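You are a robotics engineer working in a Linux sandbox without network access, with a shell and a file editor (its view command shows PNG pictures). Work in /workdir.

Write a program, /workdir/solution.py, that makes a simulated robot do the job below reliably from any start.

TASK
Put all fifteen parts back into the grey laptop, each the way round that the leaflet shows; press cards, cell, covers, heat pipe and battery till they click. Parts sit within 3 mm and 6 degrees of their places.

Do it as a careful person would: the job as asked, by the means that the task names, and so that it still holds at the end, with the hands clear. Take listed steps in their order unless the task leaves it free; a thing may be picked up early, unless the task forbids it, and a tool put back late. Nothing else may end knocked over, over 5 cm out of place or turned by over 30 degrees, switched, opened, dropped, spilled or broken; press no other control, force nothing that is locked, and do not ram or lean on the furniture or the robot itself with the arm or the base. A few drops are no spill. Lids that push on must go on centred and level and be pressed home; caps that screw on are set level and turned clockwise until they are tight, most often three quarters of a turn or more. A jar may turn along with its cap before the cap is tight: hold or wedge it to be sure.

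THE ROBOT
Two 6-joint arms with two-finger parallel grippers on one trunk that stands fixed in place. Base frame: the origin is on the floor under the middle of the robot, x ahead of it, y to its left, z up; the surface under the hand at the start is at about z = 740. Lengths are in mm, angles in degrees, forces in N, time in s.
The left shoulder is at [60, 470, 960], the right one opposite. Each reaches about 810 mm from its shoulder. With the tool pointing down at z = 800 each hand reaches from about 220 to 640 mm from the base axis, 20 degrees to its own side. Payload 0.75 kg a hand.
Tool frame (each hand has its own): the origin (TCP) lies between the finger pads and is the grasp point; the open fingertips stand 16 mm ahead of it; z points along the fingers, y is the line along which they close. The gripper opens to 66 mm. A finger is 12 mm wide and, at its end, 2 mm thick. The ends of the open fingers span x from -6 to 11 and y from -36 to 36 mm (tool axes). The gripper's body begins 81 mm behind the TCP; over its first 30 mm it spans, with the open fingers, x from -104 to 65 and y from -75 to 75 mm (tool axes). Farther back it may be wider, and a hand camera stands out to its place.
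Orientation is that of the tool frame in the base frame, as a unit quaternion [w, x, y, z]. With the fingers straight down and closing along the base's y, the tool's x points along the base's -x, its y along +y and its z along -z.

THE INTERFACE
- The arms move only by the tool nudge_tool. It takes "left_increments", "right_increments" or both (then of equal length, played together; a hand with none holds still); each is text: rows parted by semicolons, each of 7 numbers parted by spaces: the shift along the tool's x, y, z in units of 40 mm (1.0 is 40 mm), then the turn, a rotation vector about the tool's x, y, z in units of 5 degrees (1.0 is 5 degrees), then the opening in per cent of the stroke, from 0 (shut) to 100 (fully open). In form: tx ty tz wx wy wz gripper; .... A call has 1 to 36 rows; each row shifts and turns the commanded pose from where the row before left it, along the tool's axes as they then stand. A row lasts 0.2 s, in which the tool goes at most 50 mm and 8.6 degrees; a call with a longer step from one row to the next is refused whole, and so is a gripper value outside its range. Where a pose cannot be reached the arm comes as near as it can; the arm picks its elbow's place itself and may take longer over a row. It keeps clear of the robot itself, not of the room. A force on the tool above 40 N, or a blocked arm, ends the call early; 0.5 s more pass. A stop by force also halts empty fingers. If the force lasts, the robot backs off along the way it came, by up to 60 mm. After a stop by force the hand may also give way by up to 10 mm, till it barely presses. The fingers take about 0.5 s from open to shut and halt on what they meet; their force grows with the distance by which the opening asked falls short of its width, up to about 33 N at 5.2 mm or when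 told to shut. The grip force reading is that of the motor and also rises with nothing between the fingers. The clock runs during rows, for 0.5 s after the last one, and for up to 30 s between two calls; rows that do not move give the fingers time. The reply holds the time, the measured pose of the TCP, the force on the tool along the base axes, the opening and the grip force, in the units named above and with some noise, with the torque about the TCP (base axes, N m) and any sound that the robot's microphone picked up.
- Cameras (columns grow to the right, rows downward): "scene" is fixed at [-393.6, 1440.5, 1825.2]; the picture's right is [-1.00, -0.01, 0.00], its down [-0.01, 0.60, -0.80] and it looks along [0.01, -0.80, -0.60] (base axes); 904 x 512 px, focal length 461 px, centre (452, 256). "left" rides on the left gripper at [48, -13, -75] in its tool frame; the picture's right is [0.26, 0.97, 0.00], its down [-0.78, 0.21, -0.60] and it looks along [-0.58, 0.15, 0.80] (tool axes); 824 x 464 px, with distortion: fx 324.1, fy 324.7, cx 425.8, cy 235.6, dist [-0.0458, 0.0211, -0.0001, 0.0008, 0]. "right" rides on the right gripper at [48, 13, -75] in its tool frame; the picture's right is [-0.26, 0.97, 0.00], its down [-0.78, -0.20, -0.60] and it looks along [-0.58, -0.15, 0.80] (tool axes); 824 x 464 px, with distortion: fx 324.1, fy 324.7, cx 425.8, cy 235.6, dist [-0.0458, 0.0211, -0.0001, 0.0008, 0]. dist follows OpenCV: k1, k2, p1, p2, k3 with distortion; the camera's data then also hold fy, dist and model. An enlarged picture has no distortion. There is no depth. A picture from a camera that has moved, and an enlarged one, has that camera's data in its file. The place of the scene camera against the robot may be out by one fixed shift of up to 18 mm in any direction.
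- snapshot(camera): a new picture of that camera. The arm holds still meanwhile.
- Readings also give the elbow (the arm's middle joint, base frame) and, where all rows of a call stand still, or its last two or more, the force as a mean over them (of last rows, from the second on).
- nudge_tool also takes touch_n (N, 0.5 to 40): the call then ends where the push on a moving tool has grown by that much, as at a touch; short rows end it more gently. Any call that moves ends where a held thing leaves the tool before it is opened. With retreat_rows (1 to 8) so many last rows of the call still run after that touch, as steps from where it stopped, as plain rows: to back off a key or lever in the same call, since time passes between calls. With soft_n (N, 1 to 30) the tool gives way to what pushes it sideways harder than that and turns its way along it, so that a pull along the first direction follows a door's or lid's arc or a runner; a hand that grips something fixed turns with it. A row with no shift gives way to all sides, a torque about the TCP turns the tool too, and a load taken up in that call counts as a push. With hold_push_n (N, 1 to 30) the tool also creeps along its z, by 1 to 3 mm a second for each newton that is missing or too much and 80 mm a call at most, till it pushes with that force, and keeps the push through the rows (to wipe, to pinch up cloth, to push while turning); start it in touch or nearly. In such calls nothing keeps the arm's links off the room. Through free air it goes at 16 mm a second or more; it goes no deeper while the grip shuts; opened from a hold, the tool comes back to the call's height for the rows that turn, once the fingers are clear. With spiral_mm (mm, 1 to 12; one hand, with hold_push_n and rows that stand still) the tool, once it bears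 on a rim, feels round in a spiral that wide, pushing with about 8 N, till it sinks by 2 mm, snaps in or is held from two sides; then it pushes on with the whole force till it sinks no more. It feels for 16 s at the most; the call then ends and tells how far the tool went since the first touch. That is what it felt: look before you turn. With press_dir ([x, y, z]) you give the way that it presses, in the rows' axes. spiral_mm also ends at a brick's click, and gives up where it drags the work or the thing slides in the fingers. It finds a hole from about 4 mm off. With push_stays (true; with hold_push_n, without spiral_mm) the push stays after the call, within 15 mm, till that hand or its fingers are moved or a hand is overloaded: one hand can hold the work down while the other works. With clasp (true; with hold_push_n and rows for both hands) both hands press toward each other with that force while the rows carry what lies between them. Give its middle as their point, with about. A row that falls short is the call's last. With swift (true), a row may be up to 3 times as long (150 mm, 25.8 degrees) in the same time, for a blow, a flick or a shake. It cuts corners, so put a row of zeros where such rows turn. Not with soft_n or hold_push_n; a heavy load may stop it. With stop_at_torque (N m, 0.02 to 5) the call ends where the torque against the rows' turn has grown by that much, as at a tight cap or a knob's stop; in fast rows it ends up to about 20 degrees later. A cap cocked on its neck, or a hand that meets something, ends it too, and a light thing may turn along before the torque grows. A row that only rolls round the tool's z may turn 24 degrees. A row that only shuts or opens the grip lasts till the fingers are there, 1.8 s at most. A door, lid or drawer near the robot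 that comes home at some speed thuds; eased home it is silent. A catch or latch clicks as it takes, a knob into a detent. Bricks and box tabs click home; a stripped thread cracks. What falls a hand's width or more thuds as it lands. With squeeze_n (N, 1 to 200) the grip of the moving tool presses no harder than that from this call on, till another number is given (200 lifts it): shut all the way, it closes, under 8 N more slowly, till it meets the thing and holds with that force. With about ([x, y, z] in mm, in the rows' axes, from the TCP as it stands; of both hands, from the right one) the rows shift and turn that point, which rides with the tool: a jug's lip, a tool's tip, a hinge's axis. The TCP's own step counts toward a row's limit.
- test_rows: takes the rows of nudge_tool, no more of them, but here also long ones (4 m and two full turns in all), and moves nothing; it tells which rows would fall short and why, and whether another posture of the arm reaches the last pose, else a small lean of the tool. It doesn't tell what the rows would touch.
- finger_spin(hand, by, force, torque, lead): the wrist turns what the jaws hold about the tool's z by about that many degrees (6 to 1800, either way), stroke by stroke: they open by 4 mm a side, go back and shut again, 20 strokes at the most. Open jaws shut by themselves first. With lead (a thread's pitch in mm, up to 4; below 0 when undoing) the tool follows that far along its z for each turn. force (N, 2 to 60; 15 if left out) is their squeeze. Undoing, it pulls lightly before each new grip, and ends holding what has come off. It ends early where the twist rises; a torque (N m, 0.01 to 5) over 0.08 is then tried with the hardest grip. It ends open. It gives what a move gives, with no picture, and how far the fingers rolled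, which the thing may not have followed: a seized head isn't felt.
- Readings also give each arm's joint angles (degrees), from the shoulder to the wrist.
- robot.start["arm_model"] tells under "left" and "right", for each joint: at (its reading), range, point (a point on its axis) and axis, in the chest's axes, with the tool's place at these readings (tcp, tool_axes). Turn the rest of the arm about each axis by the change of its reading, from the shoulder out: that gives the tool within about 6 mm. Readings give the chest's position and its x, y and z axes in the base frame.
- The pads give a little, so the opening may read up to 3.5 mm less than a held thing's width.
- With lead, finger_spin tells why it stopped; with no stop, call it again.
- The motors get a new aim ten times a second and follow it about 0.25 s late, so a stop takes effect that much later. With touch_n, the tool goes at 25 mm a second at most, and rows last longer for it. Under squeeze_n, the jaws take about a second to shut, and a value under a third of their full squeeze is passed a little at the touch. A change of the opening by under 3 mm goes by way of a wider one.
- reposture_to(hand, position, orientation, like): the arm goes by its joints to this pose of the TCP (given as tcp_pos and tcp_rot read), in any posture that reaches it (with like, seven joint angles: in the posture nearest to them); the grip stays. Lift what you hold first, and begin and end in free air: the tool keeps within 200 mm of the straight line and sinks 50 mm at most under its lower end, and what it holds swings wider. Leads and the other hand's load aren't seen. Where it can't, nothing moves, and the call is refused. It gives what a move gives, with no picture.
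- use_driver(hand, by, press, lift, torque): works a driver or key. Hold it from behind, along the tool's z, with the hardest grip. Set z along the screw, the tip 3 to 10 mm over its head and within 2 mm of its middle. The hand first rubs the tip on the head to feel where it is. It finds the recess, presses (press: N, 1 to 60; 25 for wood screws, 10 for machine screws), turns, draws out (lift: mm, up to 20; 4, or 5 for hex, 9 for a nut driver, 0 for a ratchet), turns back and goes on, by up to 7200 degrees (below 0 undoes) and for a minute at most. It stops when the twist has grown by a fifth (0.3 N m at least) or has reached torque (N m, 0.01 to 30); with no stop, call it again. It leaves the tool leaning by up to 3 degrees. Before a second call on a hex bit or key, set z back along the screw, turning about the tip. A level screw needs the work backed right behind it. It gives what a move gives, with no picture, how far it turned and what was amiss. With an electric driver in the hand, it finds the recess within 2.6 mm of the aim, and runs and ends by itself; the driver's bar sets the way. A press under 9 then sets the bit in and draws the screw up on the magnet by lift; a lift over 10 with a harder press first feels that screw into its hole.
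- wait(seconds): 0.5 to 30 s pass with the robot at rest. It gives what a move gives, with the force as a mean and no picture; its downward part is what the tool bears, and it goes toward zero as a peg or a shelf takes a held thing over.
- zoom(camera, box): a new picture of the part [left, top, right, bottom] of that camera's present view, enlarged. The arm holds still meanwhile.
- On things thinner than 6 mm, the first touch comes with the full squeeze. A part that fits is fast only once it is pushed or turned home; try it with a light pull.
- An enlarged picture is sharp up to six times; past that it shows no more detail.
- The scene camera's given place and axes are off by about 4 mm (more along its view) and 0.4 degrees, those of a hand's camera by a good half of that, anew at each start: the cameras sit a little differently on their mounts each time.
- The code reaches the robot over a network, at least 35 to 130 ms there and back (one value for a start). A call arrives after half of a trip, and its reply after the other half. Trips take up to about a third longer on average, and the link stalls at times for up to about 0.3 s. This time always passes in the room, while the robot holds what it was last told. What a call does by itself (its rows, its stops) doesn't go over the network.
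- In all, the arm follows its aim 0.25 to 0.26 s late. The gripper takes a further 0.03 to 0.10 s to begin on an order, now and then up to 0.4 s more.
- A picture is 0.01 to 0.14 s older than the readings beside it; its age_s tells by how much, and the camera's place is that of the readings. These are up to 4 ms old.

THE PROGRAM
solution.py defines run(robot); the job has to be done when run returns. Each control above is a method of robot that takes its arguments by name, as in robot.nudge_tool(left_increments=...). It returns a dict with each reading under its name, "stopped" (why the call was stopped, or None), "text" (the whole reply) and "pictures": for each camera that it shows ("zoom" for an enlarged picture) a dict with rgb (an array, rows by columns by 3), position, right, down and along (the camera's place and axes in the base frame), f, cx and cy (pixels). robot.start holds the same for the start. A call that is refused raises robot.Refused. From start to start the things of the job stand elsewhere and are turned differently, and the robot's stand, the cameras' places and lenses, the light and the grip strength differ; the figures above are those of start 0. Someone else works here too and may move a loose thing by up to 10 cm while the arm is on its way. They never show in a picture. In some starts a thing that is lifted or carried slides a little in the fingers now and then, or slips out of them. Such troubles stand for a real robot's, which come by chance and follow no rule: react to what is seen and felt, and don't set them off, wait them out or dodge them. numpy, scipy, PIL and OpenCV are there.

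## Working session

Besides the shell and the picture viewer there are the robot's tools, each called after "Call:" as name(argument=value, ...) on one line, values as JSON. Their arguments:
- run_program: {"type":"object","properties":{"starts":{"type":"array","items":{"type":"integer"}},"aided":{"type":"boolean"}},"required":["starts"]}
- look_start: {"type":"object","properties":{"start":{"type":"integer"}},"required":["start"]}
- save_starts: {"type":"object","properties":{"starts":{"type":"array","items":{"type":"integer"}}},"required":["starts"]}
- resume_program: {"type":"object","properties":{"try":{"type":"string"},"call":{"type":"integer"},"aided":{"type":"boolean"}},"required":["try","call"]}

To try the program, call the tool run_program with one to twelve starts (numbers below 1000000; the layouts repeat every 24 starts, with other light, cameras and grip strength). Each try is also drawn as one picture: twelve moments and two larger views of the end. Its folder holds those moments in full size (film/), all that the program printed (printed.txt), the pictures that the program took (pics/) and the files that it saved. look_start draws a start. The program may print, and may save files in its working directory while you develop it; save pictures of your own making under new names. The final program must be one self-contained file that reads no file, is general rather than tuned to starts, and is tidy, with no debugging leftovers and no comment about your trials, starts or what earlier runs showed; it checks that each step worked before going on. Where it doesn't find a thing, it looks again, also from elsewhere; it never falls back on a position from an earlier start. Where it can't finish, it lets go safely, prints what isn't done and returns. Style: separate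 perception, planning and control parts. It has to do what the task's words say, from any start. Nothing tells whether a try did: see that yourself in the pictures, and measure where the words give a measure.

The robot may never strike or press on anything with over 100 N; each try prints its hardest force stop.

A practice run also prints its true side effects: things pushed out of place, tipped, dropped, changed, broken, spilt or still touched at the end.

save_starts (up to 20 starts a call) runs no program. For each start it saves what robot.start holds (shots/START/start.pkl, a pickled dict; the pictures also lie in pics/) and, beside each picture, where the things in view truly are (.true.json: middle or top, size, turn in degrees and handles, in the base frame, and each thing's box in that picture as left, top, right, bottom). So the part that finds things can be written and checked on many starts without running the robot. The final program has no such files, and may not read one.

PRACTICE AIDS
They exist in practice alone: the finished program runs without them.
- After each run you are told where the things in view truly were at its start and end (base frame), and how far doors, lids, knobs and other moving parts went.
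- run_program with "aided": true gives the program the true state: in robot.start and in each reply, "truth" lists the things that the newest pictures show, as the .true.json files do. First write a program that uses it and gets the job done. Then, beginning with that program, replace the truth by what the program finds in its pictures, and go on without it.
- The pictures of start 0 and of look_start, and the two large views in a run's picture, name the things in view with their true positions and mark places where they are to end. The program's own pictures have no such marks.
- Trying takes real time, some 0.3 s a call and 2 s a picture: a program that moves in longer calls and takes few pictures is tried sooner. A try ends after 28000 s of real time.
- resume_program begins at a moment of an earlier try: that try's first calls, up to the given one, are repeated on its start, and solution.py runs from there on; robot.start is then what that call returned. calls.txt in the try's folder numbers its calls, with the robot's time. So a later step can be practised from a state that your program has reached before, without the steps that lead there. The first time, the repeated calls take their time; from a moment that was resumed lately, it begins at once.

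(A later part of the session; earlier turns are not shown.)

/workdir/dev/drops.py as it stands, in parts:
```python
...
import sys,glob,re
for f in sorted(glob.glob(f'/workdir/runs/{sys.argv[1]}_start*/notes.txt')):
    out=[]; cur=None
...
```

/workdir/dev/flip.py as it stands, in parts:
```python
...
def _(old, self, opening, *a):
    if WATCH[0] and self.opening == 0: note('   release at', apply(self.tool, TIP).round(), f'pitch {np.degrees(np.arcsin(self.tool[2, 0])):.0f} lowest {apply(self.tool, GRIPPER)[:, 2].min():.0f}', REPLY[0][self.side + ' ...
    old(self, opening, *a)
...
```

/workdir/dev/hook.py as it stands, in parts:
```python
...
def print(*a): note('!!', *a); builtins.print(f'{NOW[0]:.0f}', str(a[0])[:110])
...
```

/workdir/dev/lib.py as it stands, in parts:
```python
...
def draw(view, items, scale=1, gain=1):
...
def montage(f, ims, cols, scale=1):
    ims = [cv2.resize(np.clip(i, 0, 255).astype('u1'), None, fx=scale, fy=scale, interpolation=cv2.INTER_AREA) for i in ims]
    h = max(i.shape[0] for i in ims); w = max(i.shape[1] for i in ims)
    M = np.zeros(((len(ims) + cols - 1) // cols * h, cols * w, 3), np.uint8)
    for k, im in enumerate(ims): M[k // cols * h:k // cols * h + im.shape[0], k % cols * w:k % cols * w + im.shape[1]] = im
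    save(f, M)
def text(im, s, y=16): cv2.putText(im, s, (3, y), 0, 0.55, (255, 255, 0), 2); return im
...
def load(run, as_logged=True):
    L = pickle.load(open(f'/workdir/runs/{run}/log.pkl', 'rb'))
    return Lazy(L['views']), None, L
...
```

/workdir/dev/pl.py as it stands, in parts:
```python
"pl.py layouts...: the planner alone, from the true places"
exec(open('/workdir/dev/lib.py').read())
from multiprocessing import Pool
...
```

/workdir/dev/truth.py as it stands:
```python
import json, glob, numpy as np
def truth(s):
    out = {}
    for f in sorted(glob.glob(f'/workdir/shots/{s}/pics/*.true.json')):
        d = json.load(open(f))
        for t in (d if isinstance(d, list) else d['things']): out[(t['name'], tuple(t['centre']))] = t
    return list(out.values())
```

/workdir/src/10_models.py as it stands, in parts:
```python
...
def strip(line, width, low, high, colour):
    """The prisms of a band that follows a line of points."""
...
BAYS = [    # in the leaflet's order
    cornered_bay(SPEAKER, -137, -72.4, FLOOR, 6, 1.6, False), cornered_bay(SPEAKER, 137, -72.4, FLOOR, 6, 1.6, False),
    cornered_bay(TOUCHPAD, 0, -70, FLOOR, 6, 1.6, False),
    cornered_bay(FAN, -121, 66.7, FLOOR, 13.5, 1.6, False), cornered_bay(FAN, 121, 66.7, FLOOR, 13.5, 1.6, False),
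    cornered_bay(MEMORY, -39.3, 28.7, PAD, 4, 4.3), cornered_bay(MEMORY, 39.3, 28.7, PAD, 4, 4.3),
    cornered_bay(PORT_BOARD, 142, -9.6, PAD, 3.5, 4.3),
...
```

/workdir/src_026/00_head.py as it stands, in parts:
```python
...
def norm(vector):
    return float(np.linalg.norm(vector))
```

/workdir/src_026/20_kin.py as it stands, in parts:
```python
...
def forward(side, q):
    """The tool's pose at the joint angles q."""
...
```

Call:
run_program(starts=[48,49,50,52,53,54,55,61,63,66,69,71], aided=true)

```text
start 48: the program ran to its end; ended at 1365 s after 799 calls; force stops 0; side effects: none; picture: runs/027_start48/film.png
truly, at the start (base frame, mm): laptop touchpad middle [382.0, 434.0, 754.0], turned -91.0 degrees; laptop speaker middle [296.0, 396.0, 750.0], turned 62.0 degrees; laptop speaker middle [657.0, -291.0, 745.0], turned -160.0 degrees; cooling fan middle [700.0, 305.0, 744.0], turned 60.0 degrees; cooling fan middle [536.0, -216.0, 749.0], turned -114.0 degrees; green memory module middle [373.0, -243.0, 754.0], turned -85.0 degrees; green memory module middle [378.0, -347.0, 754.0], turned -89.0 degrees; black drive card middle [462.0, 435.0, 754.0], turned -89.0 degrees; white wireless card middle [527.0, 296.0, 754.0], turned -91.0 degrees; clock cell middle [528.0, 361.0, 754.0], turned -91.0 degrees; red port board middle [533.0, -288.0, 756.0], turned -84.0 degrees; copper heat pipe middle [266.0, -1.0, 754.0], turned -86.0 degrees; blue heat spreader middle [460.0, 322.0, 754.0], turned -93.0 degrees; perforated shield middle [268.0, -264.0, 749.0], turned 80.0 degrees; slim battery middle [306.0, 293.0, 749.0], turned 164.0 degrees; pipe rest middle [272.0, -1.0, 747.0], turned -86.0 degrees
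truly, at the end (base frame, mm): laptop touchpad middle [374.0, 30.0, 751.0], turned -90.0 degrees; laptop speaker middle [372.0, 166.0, 754.0], turned 90.0 degrees; laptop speaker middle [372.0, -106.0, 754.0], turned 91.0 degrees; cooling fan middle [510.0, 151.0, 753.0], turned -90.0 degrees; cooling fan middle [510.0, -90.0, 753.0], turned -90.0 degrees; black drive card middle [428.0, 134.0, 755.0], turned -90.0 degrees; white wireless card middle [428.0, -16.0, 755.0], turned -90.0 degrees; clock cell middle [428.0, 44.0, 755.0], turned 64.0 degrees; red port board middle [434.0, -111.0, 758.0], turned -90.0 degrees; copper heat pipe middle [528.0, 30.0, 755.0], turned -90.0 degrees; blue heat spreader middle [428.0, 138.0, 760.0], turned 90.0 degrees; perforated shield middle [472.0, 30.0, 755.0], turned -90.0 degrees; slim battery middle [374.0, 30.0, 759.0], turned -90.0 degrees; wide parts board middle [417.0, 378.0, 746.0], turned -91.0 degrees; narrow parts board middle [407.0, -292.0, 746.0], turned -87.0 degrees; touchpad bracket middle [365.0, -830.0, 756.0], turned -92.0 degrees
483 memory module: the fingers missed the upturned memory module
578 memory module: the fingers missed the upturned memory module
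1062 shield: the shield is no longer where it was
1290 battery: stopped in row 5 (left hand): the held thing left the tool; t
1364 all fifteen parts are fitted

start 49: the program ran to its end; ended at 1101 s after 645 calls; force stops 0; side effects: none; picture: runs/027_start49/film.png
truly, at the start (base frame, mm): laptop touchpad middle [415.0, 360.0, 754.0], turned -90.0 degrees; laptop speaker middle [490.0, 493.0, 745.0], turned 114.0 degrees; laptop speaker middle [507.0, -519.0, 745.0], turned -114.0 degrees; cooling fan middle [698.0, 292.0, 744.0], turned -64.0 degrees; cooling fan middle [606.0, -256.0, 749.0], turned 176.0 degrees; green memory module middle [426.0, -272.0, 754.0], turned -89.0 degrees; green memory module middle [424.0, -376.0, 754.0], turned -93.0 degrees; black drive card middle [495.0, 363.0, 754.0], turned -88.0 degrees; white wireless card middle [562.0, 225.0, 754.0], turned -90.0 degrees; clock cell middle [562.0, 290.0, 754.0], turned -90.0 degrees; red port board middle [582.0, -328.0, 756.0], turned -88.0 degrees; copper heat pipe middle [311.0, -5.0, 754.0], turned -91.0 degrees; blue heat spreader middle [495.0, 250.0, 754.0], turned -92.0 degrees; perforated shield middle [299.0, -367.0, 749.0], turned 72.0 degrees; slim battery middle [343.0, 212.0, 749.0], turned -9.0 degrees; wide parts board middle [450.0, 305.0, 746.0], turned -90.0 degrees
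truly, at the end (base frame, mm): laptop touchpad middle [425.0, -20.0, 751.0], turned -90.0 degrees; laptop speaker middle [423.0, 116.0, 754.0], turned -90.0 degrees; laptop speaker middle [423.0, -156.0, 754.0], turned 90.0 degrees; cooling fan middle [561.0, 100.0, 753.0], turned -90.0 degrees; cooling fan middle [561.0, -140.0, 753.0], turned -90.0 degrees; black drive card middle [479.0, 84.0, 755.0], turned -90.0 degrees; white wireless card middle [479.0, -66.0, 755.0], turned -91.0 degrees; clock cell middle [479.0, -6.0, 755.0], turned -84.0 degrees; red port board middle [485.0, -161.0, 758.0], turned -90.0 degrees; copper heat pipe middle [579.0, -20.0, 755.0], turned -90.0 degrees; blue heat spreader middle [479.0, 88.0, 760.0], turned -90.0 degrees; perforated shield middle [523.0, -20.0, 755.0], turned -90.0 degrees; slim battery middle [425.0, -20.0, 759.0], turned -90.0 degrees; folded blue t-shirt middle [475.0, 793.0, 769.0], turned -89.0 degrees; narrow parts board middle [457.0, -325.0, 746.0], turned -91.0 degrees; folded grey t-shirt middle [471.0, 783.0, 749.0], turned -91.0 degrees
1100 all fifteen parts are fitted

start 50: the program ran to its end; ended at 2106 s after 1048 calls; force stops 3, the hardest at 40 N; side effects: none; picture: runs/027_start50/film.png
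truly, at the start (base frame, mm): laptop touchpad middle [457.0, 340.0, 754.0], turned -91.0 degrees; laptop speaker middle [702.0, 227.0, 745.0], turned -92.0 degrees; laptop speaker middle [511.0, -511.0, 748.0], turned -98.0 degrees; cooling fan middle [432.0, 239.0, 749.0], turned -166.0 degrees; cooling fan middle [672.0, -315.0, 749.0], turned -47.0 degrees; green memory module middle [477.0, -342.0, 754.0], turned -86.0 degrees; green memory module middle [479.0, -446.0, 754.0], turned -90.0 degrees; black drive card middle [537.0, 341.0, 754.0], turned -89.0 degrees; white wireless card middle [600.0, 202.0, 754.0], turned -91.0 degrees; clock cell middle [602.0, 267.0, 754.0], turned -91.0 degrees; red port board middle [635.0, -390.0, 756.0], turned -85.0 degrees; copper heat pipe middle [357.0, -25.0, 754.0], turned -98.0 degrees; blue heat spreader middle [534.0, 228.0, 754.0], turned -93.0 degrees; perforated shield middle [387.0, -489.0, 749.0], turned -114.0 degrees; slim battery middle [339.0, 302.0, 749.0], turned 77.0 degrees; wide parts board middle [490.0, 284.0, 746.0], turned -91.0 degrees
truly, at the end (base frame, mm): laptop touchpad middle [650.0, 408.0, 746.0], turned -40.0 degrees; laptop speaker middle [446.0, 73.0, 754.0], turned -89.0 degrees; laptop speaker middle [448.0, -199.0, 754.0], turned -90.0 degrees; cooling fan middle [583.0, 58.0, 753.0], turned -89.0 degrees; cooling fan middle [586.0, -182.0, 753.0], turned -89.0 degrees; black drive card middle [502.0, 42.0, 755.0], turned -89.0 degrees; white wireless card middle [503.0, -108.0, 755.0], turned -90.0 degrees; clock cell middle [503.0, -48.0, 755.0], turned -99.0 degrees; red port board middle [563.0, -486.0, 749.0], turned 119.0 degrees; copper heat pipe middle [603.0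, -62.0, 755.0], turned -90.0 degrees; blue heat spreader middle [502.0, 46.0, 760.0], turned -90.0 degrees; perforated shield middle [547.0, -62.0, 755.0], turned 91.0 degrees; slim battery middle [345.0, 297.0, 749.0], turned 78.0 degrees; narrow parts board middle [512.0, -391.0, 746.0], turned -88.0 degrees; folded blue t-shirt middle [525.0, 743.0, 769.0], turned -89.0 degrees; folded grey t-shirt middle [521.0, 733.0, 749.0], turned -91.0 degrees
310 no touchpad is in sight
610 port board: stopped in row 3 (right hand): the force on the tool passe
1410 shield: the shield is not where it should be
1451 shield: the upturned shield is no longer where it was
1691 touchpad: stopped in row 1 (right hand): the force on the tool passed 
1735 touchpad: stopped in row 1 (left hand): the force on the tool passed i
1757 no touchpad is in sight
2011 no port board is in sight
2106 not fitted: touchpad, port board, battery

start 52: the program ran to its end; ended at 1305 s after 754 calls; force stops 0; side effects: none; picture: runs/027_start52/film.png
truly, at the start (base frame, mm): laptop touchpad middle [495.0, 434.0, 754.0], turned -88.0 degrees; laptop speaker middle [744.0, 447.0, 745.0], turned 139.0 degrees; laptop speaker middle [650.0, -430.0, 750.0], turned 73.0 degrees; cooling fan middle [511.0, 285.0, 749.0], turned -25.0 degrees; cooling fan middle [639.0, -326.0, 749.0], turned -176.0 degrees; green memory module middle [577.0, -279.0, 754.0], turned -84.0 degrees; green memory module middle [585.0, -383.0, 754.0], turned -88.0 degrees; black drive card middle [575.0, 440.0, 754.0], turned -86.0 degrees; white wireless card middle [647.0, 305.0, 754.0], turned -88.0 degrees; clock cell middle [644.0, 370.0, 754.0], turned -88.0 degrees; red port board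 middle [737.0, -319.0, 756.0], turned -83.0 degrees; copper heat pipe middle [406.0, 33.0, 754.0], turned -96.0 degrees; blue heat spreader middle [579.0, 327.0, 754.0], turned -90.0 degrees; perforated shield middle [468.0, -413.0, 749.0], turned 64.0 degrees; slim battery middle [412.0, 375.0, 749.0], turned -88.0 degrees; touchpad bracket middle [515.0, -830.0, 756.0], turned -92.0 degrees
truly, at the end (base frame, mm): laptop touchpad middle [499.0, 59.0, 751.0], turned -90.0 degrees; laptop speaker middle [498.0, 196.0, 754.0], turned 90.0 degrees; laptop speaker middle [496.0, -76.0, 754.0], turned 89.0 degrees; cooling fan middle [636.0, 178.0, 753.0], turned -91.0 degrees; cooling fan middle [634.0, -62.0, 753.0], turned -90.0 degrees; green memory module middle [597.0, 98.0, 755.0], turned -90.0 degrees; green memory module middle [596.0, 20.0, 755.0], turned -90.0 degrees; black drive card middle [554.0, 163.0, 755.0], turned -91.0 degrees; white wireless card middle [552.0, 13.0, 755.0], turned -90.0 degrees; clock cell middle [553.0, 73.0, 755.0], turned -131.0 degrees; red port board middle [558.0, -82.0, 758.0], turned -91.0 degrees; copper heat pipe middle [653.0, 58.0, 755.0], turned -90.0 degrees; blue heat spreader middle [554.0, 167.0, 760.0], turned -91.0 degrees; slim battery middle [499.0, 60.0, 759.0], turned -90.0 degrees; wide parts board middle [532.0, 380.0, 746.0], turned -88.0 degrees; touchpad bracket middle [515.0, -830.0, 756.0], turned -92.0 degrees
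570 port board: the fingers missed the port board
796 shield: the upturned shield is no longer where it was
825 shield: the upturned shield is no longer where it was
852 shield: the upturned shield is no longer where it was
884 shield: the shield is no longer where it was
913 shield: the shield is no longer where it was
944 shield: the shield is no longer where it was
960 no shield is in sight
1280 shield: the shield is no longer where it was
1294 no shield is in sight
1305 not fitted: shield

start 53: the program ran to its end; ended at 1702 s after 942 calls; force stops 0; side effects: none; picture: runs/027_start53/film.png
truly, at the start (base frame, mm): laptop touchpad middle [473.0, 365.0, 754.0], turned -90.0 degrees; laptop speaker middle [754.0, 303.0, 745.0], turned -106.0 degrees; laptop speaker middle [558.0, -441.0, 750.0], turned -28.0 degrees; cooling fan middle [472.0, 245.0, 749.0], turned -86.0 degrees; cooling fan middle [584.0, -355.0, 749.0], turned 19.0 degrees; green memory module middle [505.0, -281.0, 754.0], turned -92.0 degrees; green memory module middle [498.0, -385.0, 754.0], turned -96.0 degrees; black drive card middle [553.0, 367.0, 754.0], turned -88.0 degrees; white wireless card middle [619.0, 229.0, 754.0], turned -90.0 degrees; clock cell middle [620.0, 294.0, 754.0], turned -90.0 degrees; red port board middle [658.0, -345.0, 756.0], turned -91.0 degrees; copper heat pipe middle [354.0, 29.0, 754.0], turned -90.0 degrees; blue heat spreader middle [552.0, 254.0, 754.0], turned -92.0 degrees; perforated shield middle [418.0, -362.0, 749.0], turned -101.0 degrees; slim battery middle [378.0, 365.0, 749.0], turned -95.0 degrees; wide parts board middle [508.0, 309.0, 746.0], turned -90.0 degrees
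truly, at the end (base frame, mm): laptop touchpad middle [451.0, -44.0, 751.0], turned -89.0 degrees; laptop speaker middle [447.0, 93.0, 754.0], turned 91.0 degrees; laptop speaker middle [450.0, -180.0, 754.0], turned -89.0 degrees; cooling fan middle [585.0, 78.0, 753.0], turned -90.0 degrees; cooling fan middle [588.0, -163.0, 753.0], turned -90.0 degrees; black drive card middle [504.0, 61.0, 755.0], turned -89.0 degrees; white wireless card middle [505.0, -89.0, 755.0], turned -89.0 degrees; clock cell middle [505.0, -29.0, 755.0], turned -169.0 degrees; red port board middle [512.0, -184.0, 758.0], turned -89.0 degrees; copper heat pipe middle [605.0, -42.0, 755.0], turned -90.0 degrees; blue heat spreader middle [504.0, 65.0, 760.0], turned -89.0 degrees; perforated shield middle [549.0, -43.0, 755.0], turned -90.0 degrees; slim battery middle [451.0, -44.0, 759.0], turned -90.0 degrees; folded blue t-shirt middle [525.0, 793.0, 769.0], turned -89.0 degrees; wide parts board middle [508.0, 309.0, 746.0], turned -90.0 degrees; folded grey t-shirt middle [521.0, 783.0, 749.0], turned -91.0 degrees
179 speaker: the upturned speaker is no longer where it was
680 memory module: stopped in row 10 (right hand): the held thing left the
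858 memory module: the fingers missed the upturned memory module
1341 shield: the upturned shield is no longer where it was
1702 all fifteen parts are fitted

start 54: the program ran to its end; ended at 1186 s after 709 calls; force stops 2, the hardest at 40 N; side effects: none; picture: runs/027_start54/film.png
truly, at the start (base frame, mm): laptop touchpad middle [362.0, 455.0, 754.0], turned -90.0 degrees; laptop speaker middle [628.0, 299.0, 745.0], turned -130.0 degrees; laptop speaker middle [588.0, -140.0, 745.0], turned -41.0 degrees; cooling fan middle [379.0, 299.0, 749.0], turned 101.0 degrees; cooling fan middle [483.0, -179.0, 749.0], turned 105.0 degrees; green memory module middle [344.0, -230.0, 754.0], turned -86.0 degrees; green memory module middle [348.0, -334.0, 754.0], turned -90.0 degrees; black drive card middle [442.0, 457.0, 754.0], turned -88.0 degrees; white wireless card middle [508.0, 319.0, 754.0], turned -90.0 degrees; clock cell middle [509.0, 384.0, 754.0], turned -90.0 degrees; red port board middle [503.0, -275.0, 756.0], turned -85.0 degrees; copper heat pipe middle [263.0, 45.0, 754.0], turned -91.0 degrees; blue heat spreader middle [441.0, 344.0, 754.0], turned -92.0 degrees; perforated shield middle [369.0, -429.0, 747.0], turned -16.0 degrees; slim battery middle [255.0, 354.0, 749.0], turned 96.0 degrees; touchpad bracket middle [365.0, -780.0, 756.0], turned -92.0 degrees
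truly, at the end (base frame, mm): laptop touchpad middle [544.0, 560.0, 745.0], turned -41.0 degrees; laptop speaker middle [374.0, 217.0, 754.0], turned 90.0 degrees; laptop speaker middle [373.0, -55.0, 754.0], turned -90.0 degrees; cooling fan middle [512.0, 201.0, 753.0], turned -90.0 degrees; cooling fan middle [511.0, -39.0, 753.0], turned -91.0 degrees; black drive card middle [430.0, 185.0, 755.0], turned -90.0 degrees; white wireless card middle [430.0, 35.0, 755.0], turned -90.0 degrees; clock cell middle [430.0, 95.0, 755.0], turned -42.0 degrees; red port board middle [436.0, -60.0, 758.0], turned -90.0 degrees; copper heat pipe middle [530.0, 80.0, 755.0], turned -90.0 degrees; blue heat spreader middle [430.0, 189.0, 760.0], turned -90.0 degrees; perforated shield middle [474.0, 81.0, 755.0], turned -90.0 degrees; slim battery middle [257.0, 355.0, 749.0], turned 95.0 degrees; wide parts board middle [398.0, 400.0, 746.0], turned -90.0 degrees; green touchpad middle [455.0, -780.0, 754.0], turned -87.0 degrees; touchpad bracket middle [365.0, -780.0, 756.0], turned -92.0 degrees
236 no touchpad is in sight
503 memory module: the fingers missed the memory module
844 drive card: the fingers missed the upturned drive card
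1110 touchpad: stopped in row 1 (left hand): the force on the tool passed i
1153 touchpad: stopped in row 1 (right hand): the force on the tool passed 
1175 no touchpad is in sight
1186 not fitted: touchpad, battery

start 55: the program ran to its end; ended at 1291 s after 753 calls; force stops 0; side effects: none; picture: runs/027_start55/film.png
truly, at the start (base frame, mm): laptop touchpad middle [404.0, 529.0, 754.0], turned -95.0 degrees; laptop speaker middle [613.0, 540.0, 749.0], turned 107.0 degrees; laptop speaker middle [473.0, -200.0, 750.0], turned -176.0 degrees; cooling fan middle [596.0, 355.0, 748.0], turned -130.0 degrees; cooling fan middle [415.0, -342.0, 744.0], turned 75.0 degrees; green memory module middle [368.0, -133.0, 754.0], turned -88.0 degrees; green memory module middle [368.0, -237.0, 754.0], turned -92.0 degrees; black drive card middle [484.0, 525.0, 754.0], turned -93.0 degrees; white wireless card middle [538.0, 381.0, 754.0], turned -95.0 degrees; clock cell middle [544.0, 446.0, 754.0], turned -95.0 degrees; red port board middle [525.0, -185.0, 756.0], turned -87.0 degrees; copper heat pipe middle [267.0, 139.0, 754.0], turned -97.0 degrees; blue heat spreader middle [474.0, 412.0, 754.0], turned -97.0 degrees; perforated shield middle [273.0, -155.0, 749.0], turned -64.0 degrees; slim battery middle [314.0, 482.0, 749.0], turned -95.0 degrees; pipe rest middle [273.0, 138.0, 747.0], turned -97.0 degrees
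truly, at the end (base frame, mm): laptop touchpad middle [375.0, 130.0, 751.0], turned -90.0 degrees; laptop speaker middle [372.0, 266.0, 754.0], turned 90.0 degrees; laptop speaker middle [373.0, -6.0, 754.0], turned 90.0 degrees; cooling fan middle [510.0, 250.0, 753.0], turned -90.0 degrees; cooling fan middle [510.0, 10.0, 753.0], turned -90.0 degrees; green memory module middle [472.0, 169.0, 755.0], turned -90.0 degrees; black drive card middle [428.0, 234.0, 755.0], turned -90.0 degrees; white wireless card middle [428.0, 84.0, 755.0], turned -90.0 degrees; clock cell middle [428.0, 144.0, 755.0], turned 70.0 degrees; red port board middle [434.0, -11.0, 758.0], turned -90.0 degrees; copper heat pipe middle [528.0, 130.0, 755.0], turned -90.0 degrees; blue heat spreader middle [428.0, 238.0, 760.0], turned 90.0 degrees; perforated shield middle [472.0, 130.0, 755.0], turned -90.0 degrees; slim battery middle [374.0, 130.0, 759.0], turned -90.0 degrees; wide parts board middle [436.0, 471.0, 746.0], turned -96.0 degrees; touchpad bracket middle [365.0, -730.0, 756.0], turned -92.0 degrees
960 shield: the upturned shield is no longer where it was
1153 heat pipe: stopped in row 1 (left hand): the held thing left the tool;
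1227 battery: stopped in row 14 (left hand): the held thing left the tool; 
1291 all fifteen parts are fitted

start 61: the program ran to its end; ended at 1656 s after 981 calls; force stops 0; side effects: none; picture: runs/027_start61/film.png
truly, at the start (base frame, mm): laptop touchpad middle [453.0, 506.0, 754.0], turned -90.0 degrees; laptop speaker middle [637.0, 632.0, 745.0], turned 19.0 degrees; laptop speaker middle [558.0, -276.0, 750.0], turned 158.0 degrees; cooling fan middle [448.0, 409.0, 749.0], turned 168.0 degrees; cooling fan middle [662.0, -313.0, 749.0], turned -86.0 degrees; green memory module middle [516.0, -140.0, 754.0], turned -92.0 degrees; green memory module middle [508.0, -244.0, 754.0], turned -96.0 degrees; black drive card middle [533.0, 509.0, 754.0], turned -88.0 degrees; white wireless card middle [599.0, 370.0, 754.0], turned -90.0 degrees; clock cell middle [599.0, 435.0, 754.0], turned -90.0 degrees; red port board middle [668.0, -204.0, 756.0], turned -91.0 degrees; copper heat pipe middle [349.0, 117.0, 754.0], turned -93.0 degrees; blue heat spreader middle [532.0, 396.0, 754.0], turned -92.0 degrees; perforated shield middle [435.0, -155.0, 749.0], turned 97.0 degrees; slim battery middle [346.0, 431.0, 749.0], turned 106.0 degrees; pipe rest middle [355.0, 116.0, 747.0], turned -93.0 degrees
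truly, at the end (base frame, mm): laptop touchpad middle [450.0, 158.0, 751.0], turned -92.0 degrees; laptop speaker middle [451.0, 294.0, 754.0], turned 88.0 degrees; laptop speaker middle [444.0, 22.0, 754.0], turned 88.0 degrees; cooling fan middle [589.0, 275.0, 753.0], turned -91.0 degrees; cooling fan middle [582.0, 35.0, 753.0], turned -92.0 degrees; green memory module middle [675.0, -301.0, 742.0], turned 81.0 degrees; green memory module middle [549.0, 194.0, 755.0], turned -91.0 degrees; black drive card middle [507.0, 261.0, 755.0], turned -92.0 degrees; white wireless card middle [503.0, 111.0, 755.0], turned -92.0 degrees; clock cell middle [504.0, 171.0, 755.0], turned -68.0 degrees; red port board middle [506.0, 16.0, 758.0], turned -91.0 degrees; copper heat pipe middle [604.0, 154.0, 755.0], turned -92.0 degrees; blue heat spreader middle [507.0, 265.0, 760.0], turned -92.0 degrees; perforated shield middle [411.0, -142.0, 749.0], turned 93.0 degrees; slim battery middle [450.0, 158.0, 759.0], turned -92.0 degrees; wide parts board middle [488.0, 451.0, 746.0], turned -90.0 degrees
104 drawing the laptop nearer: stopped in row 4 (left hand): the held thin
787 memory module: the fingers missed the memory module
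847 memory module: the fingers missed the upturned memory module
934 memory module: the upturned memory module is no longer where it was
977 memory module: the upturned memory module is no longer where it was
1040 port board: the port board is no longer where it was
1170 clock cell: stopped in row 3 (left hand): the held thing left the tool
1516 memory module: the upturned memory module is no longer where it was
1564 memory module: the fingers missed the upturned memory module
1598 memory module: the fingers missed the upturned memory module
1631 memory module: the fingers missed the upturned memory module
1645 no memory module is in sight
1656 not fitted: memory module, shield

start 63: the program ran to its end; ended at 1428 s after 773 calls; force stops 0; side effects: none; picture: runs/027_start63/film.png
truly, at the start (base frame, mm): laptop touchpad middle [415.0, 460.0, 754.0], turned -90.0 degrees; laptop speaker middle [679.0, 346.0, 745.0], turned 78.0 degrees; laptop speaker middle [287.0, -264.0, 748.0], turned -143.0 degrees; cooling fan middle [399.0, 306.0, 749.0], turned -19.0 degrees; cooling fan middle [562.0, -165.0, 749.0], turned -124.0 degrees; green memory module middle [422.0, -227.0, 754.0], turned -77.0 degrees; black drive card middle [495.0, 463.0, 754.0], turned -88.0 degrees; white wireless card middle [562.0, 325.0, 754.0], turned -90.0 degrees; clock cell middle [562.0, 390.0, 754.0], turned -90.0 degrees; red port board middle [586.0, -247.0, 756.0], turned -76.0 degrees; copper heat pipe middle [314.0, 94.0, 754.0], turned -88.0 degrees; blue heat spreader middle [495.0, 350.0, 754.0], turned -92.0 degrees; perforated shield middle [586.0, -348.0, 749.0], turned 156.0 degrees; slim battery middle [282.0, 457.0, 748.0], turned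 -87.0 degrees; pipe rest middle [320.0, 94.0, 747.0], turned -88.0 degrees; grey laptop middle [498.0, 80.0, 750.0], turned -90.0 degrees
truly, at the end (base frame, mm): laptop touchpad middle [425.0, 80.0, 751.0], turned -90.0 degrees; laptop speaker middle [423.0, 216.0, 754.0], turned -90.0 degrees; cooling fan middle [560.0, 200.0, 753.0], turned -90.0 degrees; green memory module middle [523.0, 119.0, 755.0], turned -90.0 degrees; black drive card middle [479.0, 184.0, 755.0], turned -90.0 degrees; white wireless card middle [479.0, 34.0, 755.0], turned -90.0 degrees; clock cell middle [479.0, 94.0, 755.0], turned -2.0 degrees; copper heat pipe middle [579.0, 80.0, 755.0], turned -89.0 degrees; blue heat spreader middle [479.0, 188.0, 760.0], turned 90.0 degrees; perforated shield middle [641.0, -328.0, 749.0], turned 159.0 degrees; slim battery middle [425.0, 80.0, 759.0], turned -90.0 degrees; wide parts board middle [447.0, 407.0, 746.0], turned -89.0 degrees; touchpad bracket middle [415.0, -780.0, 756.0], turned -92.0 degrees; parts board middle [460.0, -780.0, 746.0], turned -90.0 degrees; green touchpad middle [505.0, -780.0, 754.0], turned -87.0 degrees; narrow parts board middle [464.0, -271.0, 746.0], turned -79.0 degrees
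461 memory module: the fingers missed the memory module
680 clock cell: the fingers missed the upturned clock cell
785 clock cell: the fingers missed the clock cell
971 shield: the shield is no longer where it was
1012 shield: the upturned shield is no longer where it was
1055 shield: the upturned shield is no longer where it was
1311 shield: the upturned shield is no longer where it was
1428 not fitted: shield

start 66: the program ran to its end; ended at 1399 s after 819 calls; force stops 0; side effects: none; picture: runs/027_start66/film.png
truly, at the start (base frame, mm): laptop touchpad middle [367.0, 467.0, 754.0], turned -96.0 degrees; laptop speaker middle [529.0, 491.0, 750.0], turned 113.0 degrees; laptop speaker middle [498.0, -182.0, 750.0], turned 63.0 degrees; cooling fan middle [565.0, 311.0, 748.0], turned -84.0 degrees; cooling fan middle [713.0, -190.0, 744.0], turned 92.0 degrees; green memory module middle [348.0, -200.0, 754.0], turned -89.0 degrees; green memory module middle [346.0, -304.0, 754.0], turned -93.0 degrees; black drive card middle [447.0, 462.0, 754.0], turned -94.0 degrees; white wireless card middle [499.0, 317.0, 754.0], turned -96.0 degrees; clock cell middle [506.0, 382.0, 754.0], turned -96.0 degrees; red port board middle [504.0, -256.0, 756.0], turned -88.0 degrees; copper heat pipe middle [263.0, 98.0, 754.0], turned -92.0 degrees; blue heat spreader middle [435.0, 349.0, 754.0], turned -98.0 degrees; perforated shield middle [276.0, -375.0, 748.0], turned -85.0 degrees; slim battery middle [277.0, 421.0, 749.0], turned -96.0 degrees; pipe rest middle [269.0, 97.0, 747.0], turned -92.0 degrees
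truly, at the end (base frame, mm): laptop touchpad middle [375.0, 80.0, 751.0], turned -90.0 degrees; laptop speaker middle [372.0, 216.0, 754.0], turned -90.0 degrees; laptop speaker middle [373.0, -57.0, 754.0], turned 90.0 degrees; cooling fan middle [511.0, 200.0, 753.0], turned -90.0 degrees; cooling fan middle [511.0, -40.0, 753.0], turned -90.0 degrees; black drive card middle [429.0, 184.0, 755.0], turned -90.0 degrees; white wireless card middle [429.0, 34.0, 755.0], turned -90.0 degrees; clock cell middle [534.0, 497.0, 755.0], turned -151.0 degrees; red port board middle [435.0, -61.0, 758.0], turned -90.0 degrees; copper heat pipe middle [529.0, 80.0, 755.0], turned -90.0 degrees; blue heat spreader middle [429.0, 188.0, 760.0], turned 90.0 degrees; perforated shield middle [473.0, 80.0, 755.0], turned -90.0 degrees; slim battery middle [375.0, 80.0, 759.0], turned -90.0 degrees; wide parts board middle [396.0, 408.0, 746.0], turned -96.0 degrees; green touchpad middle [455.0, -780.0, 754.0], turned -87.0 degrees; touchpad bracket middle [365.0, -780.0, 756.0], turned -92.0 degrees
926 clock cell: the clock cell is not where it should be
946 clock cell: the clock cell is no longer where it was
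959 no clock cell is in sight
1322 clock cell: the clock cell is no longer where it was
1342 clock cell: the clock cell is not where it should be
1376 clock cell: the clock cell is no longer where it was
1392 no clock cell is in sight
1399 not fitted: clock cell

start 69: the program ran to its end; ended at 1747 s after 971 calls; force stops 2, the hardest at 40 N; side effects: none; picture: runs/027_start69/film.png
truly, at the start (base frame, mm): laptop touchpad middle [434.0, 483.0, 754.0], turned -74.0 degrees; laptop speaker middle [618.0, 536.0, 750.0], turned -136.0 degrees; laptop speaker middle [497.0, -179.0, 750.0], turned 109.0 degrees; cooling fan middle [470.0, 391.0, 749.0], turned 46.0 degrees; cooling fan middle [691.0, -272.0, 744.0], turned 84.0 degrees; green memory module middle [418.0, -183.0, 754.0], turned -88.0 degrees; green memory module middle [418.0, -287.0, 754.0], turned -92.0 degrees; black drive card middle [510.0, 508.0, 754.0], turned -72.0 degrees; white wireless card middle [612.0, 393.0, 754.0], turned -74.0 degrees; clock cell middle [594.0, 455.0, 754.0], turned -74.0 degrees; red port board middle [575.0, -235.0, 756.0], turned -87.0 degrees; copper heat pipe middle [317.0, 66.0, 754.0], turned -95.0 degrees; blue heat spreader middle [541.0, 399.0, 754.0], turned -76.0 degrees; perforated shield middle [324.0, -192.0, 749.0], turned 52.0 degrees; slim battery middle [367.0, 407.0, 749.0], turned -74.0 degrees; pipe rest middle [323.0, 66.0, 747.0], turned -95.0 degrees
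truly, at the end (base frame, mm): laptop touchpad middle [672.0, 546.0, 742.0], turned -44.0 degrees; laptop speaker middle [423.0, 217.0, 754.0], turned 90.0 degrees; laptop speaker middle [423.0, -56.0, 754.0], turned 90.0 degrees; cooling fan middle [561.0, 201.0, 753.0], turned -90.0 degrees; cooling fan middle [561.0, -40.0, 753.0], turned -90.0 degrees; black drive card middle [479.0, 184.0, 755.0], turned -90.0 degrees; white wireless card middle [479.0, 34.0, 755.0], turned -90.0 degrees; clock cell middle [541.0, 497.0, 755.0], turned 180.0 degrees; red port board middle [485.0, -61.0, 758.0], turned -91.0 degrees; copper heat pipe middle [579.0, 80.0, 755.0], turned -90.0 degrees; blue heat spreader middle [479.0, 188.0, 760.0], turned 90.0 degrees; perforated shield middle [523.0, 80.0, 755.0], turned -90.0 degrees; slim battery middle [366.0, 408.0, 749.0], turned -75.0 degrees; wide parts board middle [482.0, 439.0, 746.0], turned -75.0 degrees; touchpad bracket middle [415.0, -780.0, 756.0], turned -92.0 degrees; parts board middle [460.0, -780.0, 746.0], turned -90.0 degrees
247 no touchpad is in sight
344 fan: stopped in row 9 (right hand): the held thing left the tool; the 
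472 memory module: the memory module is no longer where it was
586 memory module: the memory module is no longer where it was
949 clock cell: the clock cell is not where it should be
977 clock cell: the clock cell is not where it should be
1007 clock cell: the clock cell is no longer where it was
1033 clock cell: the clock cell is no longer where it was
1052 clock cell: the clock cell is not where it should be
1066 no clock cell is in sight
1351 heat spreader: the upturned heat spreader is no longer where it was
1548 touchpad: stopped in row 1 (left hand): the force on the tool passed i
1586 touchpad: stopped in row 1 (left hand): the force on the tool passed i
1603 no touchpad is in sight
1623 clock cell: the clock cell is not where it should be
1661 clock cell: the clock cell is not where it should be
1692 clock cell: the clock cell is not where it should be
1722 clock cell: the clock cell is no longer where it was
1741 no clock cell is in sight
1747 not fitted: touchpad, clock cell, battery

start 71: the program ran to its end; ended at 993 s after 630 calls; force stops 0; side effects: none; picture: runs/027_start71/film.png
truly, at the start (base frame, mm): laptop touchpad middle [469.0, 406.0, 754.0], turned -89.0 degrees; laptop speaker middle [764.0, 440.0, 745.0], turned -12.0 degrees; laptop speaker middle [350.0, -207.0, 750.0], turned 94.0 degrees; cooling fan middle [432.0, 281.0, 749.0], turned -93.0 degrees; cooling fan middle [753.0, -311.0, 744.0], turned -29.0 degrees; green memory module middle [459.0, -224.0, 754.0], turned -86.0 degrees; green memory module middle [462.0, -328.0, 754.0], turned -90.0 degrees; black drive card middle [549.0, 410.0, 754.0], turned -87.0 degrees; white wireless card middle [618.0, 272.0, 754.0], turned -89.0 degrees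; clock cell middle [617.0, 337.0, 754.0], turned -89.0 degrees; red port board middle [617.0, -271.0, 756.0], turned -85.0 degrees; copper heat pipe middle [366.0, 33.0, 754.0], turned -89.0 degrees; blue heat spreader middle [550.0, 297.0, 754.0], turned -91.0 degrees; perforated shield middle [363.0, -354.0, 749.0], turned -42.0 degrees; slim battery middle [336.0, 394.0, 749.0], turned -85.0 degrees; pipe rest middle [372.0, 33.0, 747.0], turned -89.0 degrees
truly, at the end (base frame, mm): laptop touchpad middle [450.0, 55.0, 751.0], turned -91.0 degrees; laptop speaker middle [450.0, 191.0, 754.0], turned -91.0 degrees; laptop speaker middle [446.0, -82.0, 754.0], turned -91.0 degrees; cooling fan middle [588.0, 172.0, 753.0], turned -91.0 degrees; cooling fan middle [584.0, -68.0, 753.0], turned -91.0 degrees; black drive card middle [505.0, 158.0, 755.0], turned -91.0 degrees; white wireless card middle [503.0, 8.0, 755.0], turned -91.0 degrees; clock cell middle [504.0, 68.0, 755.0], turned -97.0 degrees; red port board middle [508.0, -88.0, 758.0], turned -91.0 degrees; copper heat pipe middle [604.0, 52.0, 755.0], turned -90.0 degrees; blue heat spreader middle [655.0, 529.0, 751.0], turned -69.0 degrees; perforated shield middle [548.0, 53.0, 755.0], turned -91.0 degrees; slim battery middle [450.0, 54.0, 759.0], turned -91.0 degrees; wide parts board middle [505.0, 351.0, 746.0], turned -89.0 degrees; narrow parts board middle [492.0, -275.0, 746.0], turned -88.0 degrees; touchpad bracket middle [465.0, -830.0, 756.0], turned -92.0 degrees
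876 no heat spreader is in sight
981 no heat spreader is in sight
993 not fitted: heat spreader
```

```bash
cd /workdir && cat > dev/spills.py <<'E'
"spills.py RUN: each spill and how the part then lay"
import sys,glob,re,collections
rows=collections.defaultdict(list)
for f in sorted(glob.glob(f'/workdir/runs/{sys.argv[1]}_start*/notes.txt')):
    cur=None
    for l in open(f):
        if 'SPILL' in l:
            name=l.split('SPILL ')[1].split(' at')[0].rsplit(' ',1)[0]; at=[float(x) for x in re.findall(r'-?\d+\.',l.split(' at ')[1])[:3]]
            cur=dict(s=f.split('start')[1][:-10],t=float(l.split()[0]),up='upturned' in name,at=at,tilt=int(l.split('tilt ')[1].split()[0]),res=None,low=None); rows[name.replace('upturned ','')].append(cur)
        elif cur and 'release at' in l and cur['low'] is None: cur['low']=int(l.split('lowest ')[1].split()[0])
        elif cur and 'TRUTH' in l and cur['res'] is None:
            c=eval(l[l.index('[('):]); c=min(c,key=lambda x:(x[0][0]-cur['at'][0])**2+(x[0][1]-cur['at'][1])**2); cur['res']=(round(((c[0][0]-cur['at'][0])**2+(c[0][1]-cur['at'][1])**2)**.5),c[2])
for name,R in rows.items():
    print(name,' '.join(f"{r['s']}@{r['t']:.0f}{'U' if r['up'] else 'd'}{r['tilt']}:{r['res'] and '%dmm/%s'%r['res']}" for r in R))
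print('lowest',sorted(r['low'] for R in rows.values() for r in R if r['low'])[:8])
E
python dev/spills.py 027
```

```text
fan 48@185d113:79mm/0 48@258d106:117mm/0 49@223d113:51mm/180 49@277U113:71mm/0 53@418d113:123mm/180 53@471U113:83mm/0 54@293d113:64mm/180 54@348U113:34mm/0 55@441d113:81mm/0 61@623d113:73mm/20 66@379d106:21mm/180 66@430U113:27mm/5 71@340d113:53mm/180 71@395U113:59mm/0
memory module 48@327d113:37mm/180 48@428U113:38mm/175 48@520U113:38mm/175 48@618U113:50mm/180 48@670U113:40mm/0 49@399d113:31mm/172 49@495U113:45mm/0 53@624d113:56mm/180 53@677U113:35mm/180 53@716U113:33mm/180 53@761U113:14mm/173 53@808U113:57mm/170 53@894U113:52mm/0 54@431d106:77mm/0 55@514d113:34mm/0 61@706d113:61mm/172 61@880U113:36mm/170 66@563d113:58mm/180 66@614U113:37mm/0 69@410d105:52mm/180 69@624U113:44mm/0 69@659d113:42mm/0
wireless card 48@777d113:72mm/0 49@608d113:78mm/0 50@793d112:22mm/180 50@852U113:52mm/180 50@908U113:65mm/180 50@967U113:59mm/180 50@1021U113:80mm/180 50@1080U113:79mm/180 50@1136U113:50mm/180 50@1191U113:60mm/180 50@1251U113:28mm/0 53@1001d113:42mm/0 54@663d106:90mm/21 66@767d106:102mm/0 69@785d113:60mm/180 69@845U113:84mm/0
clock cell 48@847d106:9mm/180 48@890U113:8mm/0 53@1132d113:12mm/180 53@1182U113:13mm/0 55@762d107:9mm/180 55@804U113:10mm/0 61@1136d108:19mm/180 61@1198U113:41mm/180 61@1235U113:13mm/0 63@638d104:11mm/165 63@706U113:31mm/180 63@746U113:13mm/22 66@845d106:27mm/180 66@891U113:35mm/90 69@916d108:121mm/90
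shield 48@991d113:56mm/175 48@1037U113:47mm/4 49@820d113:54mm/176 49@876U113:64mm/4 50@1372d113:50mm/178 50@1500U113:67mm/3 52@749d113:74mm/177 53@1298d113:53mm/180 53@1391U113:45mm/5 55@910d113:57mm/176 55@998U113:60mm/0 63@902d113:46mm/176 69@1122d113:51mm/177 69@1184U113:57mm/3
heat spreader 48@1141d106:73mm/0 52@986d105:48mm/180 52@1046U113:46mm/0 63@1126d106:45mm/7 66@1138d105:56mm/8 69@1297d106:None 69@1391U113:44mm/1 71@775d107:74mm/180 71@826U113:62mm/90
battery 48@1288d106:368mm/0 53@1569d113:32mm/173 53@1619U113:34mm/7 55@1222d106:258mm/3
speaker 50@194d106:61mm/0 52@173d106:53mm/0 53@135d113:54mm/180 53@212U113:52mm/167 53@271U113:33mm/9 55@107d113:53mm/180 55@157U113:30mm/173 55@207U113:23mm/173 55@270U113:19mm/0 61@166d113:51mm/180 61@217U113:40mm/0 61@285d113:47mm/180 61@338U113:38mm/0 63@155d111:59mm/157 63@212U113:47mm/180 63@261U113:32mm/0 66@145d106:39mm/180 66@193U113:31mm/0 69@100d108:36mm/0
touchpad 50@264d113:46mm/175 54@189d105:47mm/177 61@422d106:46mm/180 61@474U113:47mm/0 69@201d106:37mm/180
port board 50@496d107:78mm/169 50@562U113:49mm/169 50@655U113:51mm/169 50@715U113:51mm/169 50@1782U113:35mm/178 50@1839U113:89mm/164 50@1898U113:36mm/178 50@1957U113:27mm/0 55@666d108:94mm/0 66@682d108:94mm/0
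drive card 54@785d106:62mm/172 54@888U113:49mm/3
lowest [754, 755, 755, 756, 756, 756, 756, 757]
```

```bash
cd /workdir && export OMP_NUM_THREADS=1 && cat > dev/spills.py <<'E'
"spills.py RUN: each spill and how the part then lay (mm ahead of the fingers, aside; + turned over)"
exec(open('/workdir/dev/lib.py').read())
import re,collections
rows=collections.defaultdict(list)
for f in sorted(glob.glob(f'/workdir/runs/{sys.argv[1]}_start*/notes.txt')):
    cur=None
    for l in open(f):
        if 'SPILL' in l:
            name,side=l.split('SPILL ')[1].split(' at')[0].rsplit(' ',1); n=[float(x) for x in re.findall(r'-?\d+\.',l.split(' at ')[1])]
            z=forward(side,np.array(n[3:9]))[:2,2]
            cur=dict(s=f.split('start')[1][:-10],t=float(l.split()[0]),up='upturned' in name,at=n[:3],z=z/norm(z),tilt=int(l.split('tilt ')[1].split()[0]),res=None); rows[name.replace('upturned ','')].append(cur)
        elif cur and 'TRUTH' in l and cur['res'] is None:
            c=eval(l[l.index('[('):]); c=min(c,key=lambda x:(x[0][0]-cur['at'][0])**2+(x[0][1]-cur['at'][1])**2); d=np.array(c[0][:2])-cur['at'][:2]
            cur['res']=(round(d@cur['z']),round(d[0]*cur['z'][1]-d[1]*cur['z'][0]),c[2])
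for name,R in rows.items():
    R=[r for r in R if r['res']]
    for label,test in (('  ok ',lambda r:(r['res'][2]<45) if r['up'] else r['res'][2]>135),('  BAD',lambda r:not((r['res'][2]<45) if r['up'] else r['res'][2]>135))):
        print(name[:8],label,' '.join(f"{'U' if r['up'] else 'd'}{r['tilt']}h{r['at'][2]-742:.0f}:{r['res'][0]},{r['res'][1]}"+('E' if 45<r['res'][2]<135 else '') for r in R if test(r)))
E
python dev/spills.py 027
```

```text
fan   ok  d113h73:-51,3 U113h74:-64,32 d113h84:-96,-78 U113h76:-55,-62 d113h94:-57,29 U113h76:-34,3 d106h90:-21,-4 U113h71:-21,-17 d113h68:-51,16 U113h71:-54,25
fan   BAD d113h92:-12,-78 d106h93:2,117 d113h76:-18,79 d113h74:-6,-73
memory m   ok  d113h61:-37,-1 U113h77:-40,6 d113h52:-30,8 U113h66:-44,7 d113h93:-55,-10 U113h93:-51,7 d113h69:-61,-2 d113h82:-58,2 U113h83:-36,-3 d105h91:-52,6 U113h76:-44,4
memory m   BAD U113h71:-26,28 U113h64:-22,31 U113h78:-23,45 U113h75:-34,4 U113h58:-12,-31 U113h68:14,-4 U113h85:-26,51 d106h91:-33,70 d113h76:1,34 U113h69:-4,-36 d113h53:-2,42
wireless   ok  d112h93:-21,6 U113h70:-21,19 d113h91:-52,30 U113h74:-59,60
wireless   BAD d113h88:-72,-3 d113h66:-78,-3 U113h78:-52,7 U113h73:-64,9 U113h78:-58,8 U113h72:-80,6 U113h75:-79,8 U113h74:-50,4 U113h72:-38,46 d113h93:-42,-4 d106h92:-90,5 d106h92:-101,8
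clock ce   ok  d106h93:-8,-1 U113h69:-8,-2 d113h69:-12,-1 U113h73:-13,-4 d107h93:-9,0 U113h64:-9,-4 d108h92:-19,3 U113h69:-12,6 d104h92:-11,1 U113h71:-12,5 d106h92:-26,7
clock ce   BAD U113h74:-41,3 U113h70:-31,0 U113h74:-35,8E d108h91:-77,94E
shield   ok  d113h96:-54,-13 U113h96:-47,-7 d113h96:-53,-6 U113h96:-63,13 d113h96:-47,-17 U113h96:-67,-4 d113h96:-74,8 d113h96:-53,-9 U113h96:-45,1 d113h96:-57,-1 U113h96:-60,3 d113h96:-45,-11 d113h96:-50,-6 U113h96:-57,-7
shield   BAD 
heat spr   ok  d105h92:-48,4 U113h71:-46,5 U113h72:-44,-3 d107h92:-65,-34
heat spr   BAD d106h92:-62,-39 d106h92:-45,-2 d105h92:-56,-1 U113h72:-46,-41E
battery   ok  d113h113:-32,-4 U113h113:-34,-4
battery   BAD d106h116:-107,352 d106h116:-134,221
speaker   ok  d113h52:-25,-48 U113h79:-33,-5 d113h87:-49,20 U113h63:-18,5 d113h93:-51,6 U113h71:-40,5 d113h95:-47,3 U113h67:-38,-2 d111h93:-59,0 U113h71:-32,-5 d106h93:-39,2 U113h71:-31,0
speaker   BAD d106h92:-18,58 d106h93:-5,-52 U113h73:-37,-37 U113h96:24,18 U113h71:23,2 U113h75:-33,-32 d108h92:-3,36
touchpad   ok  d113h64:-46,-6 d105h66:-46,-9 d106h66:-46,5 U113h75:-47,5 d106h66:-37,-3
touchpad   BAD 
port boa   ok  d107h91:-67,-41 U113h75:-27,4
port boa   BAD U113h68:-2,49 U113h71:0,51 U113h79:32,-40 U113h71:-11,33 U113h73:-41,79 U113h71:-14,34 d108h92:-92,-15 d108h92:-93,-18
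drive ca   ok  d106h88:-60,17 U113h62:-48,6
drive ca   BAD 
```

```bash
cd /workdir && export OMP_NUM_THREADS=1 && cat > /tmp/t41.py <<'E'
exec(open('/workdir/dev/lib.py').read())
ims=[]
for f in sorted(glob.glob('/workdir/runs/027_start*/notes.txt')):
    run=f.split('/')[-2]; lines=open(f).readlines(); L=None
    for i,l in enumerate(lines):
        if 'fingers missed' in l:
            if L is None: views,_,L=load(run)
            t=float(l.split()[0]); mv=[m for m in L['moves'] if m['t']<=t+0.05]; k=max(n for n,v in enumerate(L['views']) if v['t']<=t)
            pick=[x for x in lines[:i] if 'PICK' in x][-1]; sg=[x for x in lines[:i] if ' sight ' in x][-1]; cr=[x for x in lines[:i] if 'creep' in x][-1]
            print(run[9:],t,l.split('the ')[-1].strip(),'gap',mv[-1]['gap'],'F',mv[-2]['force'][2],'|',pick.split('cost')[1].split(' at')[0],'|',' '.join(sg.split()[4:6]),sg.split(' at ')[1].strip(),'|',cr.split('->')[1].strip())
            name=l.split('missed the ')[1].strip(); m={m.name:m for b in BAYS for m in b.model.faces}[name]; T=[s[2] for s in L['seen'] if s[0]==k and s[1]==name][-1]
            ims.append(text(draw(views[k],[(m.prisms,T)])[120:464,200:640],f'{run[9:]} {t:.0f}'))
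montage('/tmp/a.png',ims,5,0.8)
E
python /tmp/t41.py | sed 's/  */ /g'
```

```text
48 482.9 upturned memory module gap 14.8 F 18.1 | 0.7 pitch 35 spin 0 width 30 | 0.71 200 [ 502.1 -412.8 744.8] tilt 4.7 | [-1.7 -0.6 -4.4 0.1 0.5 -1.1] 9.0
48 577.9 upturned memory module gap 17.0 F 13.5 | 1.9 pitch 35 spin 0 width 30 | 0.77 200 [ 502.5 -417.8 744.7] tilt 6.1 | [-2.4 -1.2 -4.1 -0.7 1.7 -1.2] 8.7
52 570.0 port board gap 44.2 F -0.8 | 2.5 pitch 27 spin 0 width 30 | 0.84 252 [500.6 -15.2 754.4] tilt 1.1 | [-0.4 -1.4 0.4 0.6 0.6 0.5] 1.7
53 857.7 upturned memory module gap 0.0 F 14.2 | 2.7 pitch 32 spin 0 width 30 | 0.93 200 [ 556.2 -478.9 737.6] tilt 9.4 | [-2.7 -0.5 -3.8 2.3 0.5 1.9] 8.2
54 503.0 memory module gap 43.6 F -2.0 | 1.5 pitch 14 spin 0 width 30 | 0.98 494 [376.5 -1.9 752.2] tilt 0.1 | [ 0.1 0.4 -0.4 1.3 -0.8 0. ] 1.1
54 844.0 upturned drive card gap 11.8 F 21.0 | 0.3 pitch 35 spin 0 width 22 | 0.98 204 [526.5 518.4 741.4] tilt 4.3 | [-3.7 -0.1 -4.9 -3.9 -1.4 0. ] 10.6
61 787.0 memory module gap 43.7 F -3.5 | 1.3 pitch 14 spin 0 width 30 | 0.96 495 [450.9 80.7 753.1] tilt 0.7 | [-0.3 -0.2 0.3 2.1 -0.2 0. ] 1.1
61 846.9 upturned memory module gap 0.0 F 13.7 | 1.1 pitch 32 spin 0 width 30 | 0.96 200 [ 708.1 -322.4 740. ] tilt 8.2 | [-1.9 0.9 -3.6 -0.9 1.5 0.6] 7.5
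61 1563.8 upturned memory module gap 0.0 F 17.0 | 5.8 pitch 32 spin -24 width 30 | 0.96 200 [ 677.5 -295.9 738.4] tilt 0.8 | [-4.9 0.1 -8. 1.6 2.1 2.6] 16.8
61 1598.0 upturned memory module gap 0.1 F 10.4 | 4.4 pitch 35 spin -12 width 30 | 0.86 200 [ 670.9 -295.8 738.8] tilt 2.7 | [-1.6 0.5 -6.7 0.3 2.3 2.2] 13.5
61 1630.6 upturned memory module gap 0.1 F 10.5 | 7.2 pitch 32 spin -24 width 30 | 0.93 200 [ 678.9 -298.6 738.5] tilt 0.9 | [-2.8 0.4 -7.4 -1.6 2.3 1.5] 15.1
63 461.2 memory module gap 43.6 F -0.6 | 1.5 pitch 27 spin 0 width 30 | 0.96 495 [427.9 4. 753.4] tilt 0.3 | [-0.3 -0.6 -0.6 0.2 -0.2 -0.2] 1.4
63 679.8 upturned clock cell gap 1.9 F 9.9 | 0.3 pitch 35 spin 210 width 20 | 0.91 63 [566.7 540.2 739.2] tilt 0.5 | [-3.3 0.1 -4.5 2.3 0.6 2.8] 9.8
63 785.4 clock cell gap 7.0 F 13.2 | 1.9 pitch 14 spin 150 width 20 | 0.85 63 [564.1 538.3 739.9] tilt 0.4 | [-2.9 -1.2 -5.1 -0.4 5.2 -1.1] 10.8
```

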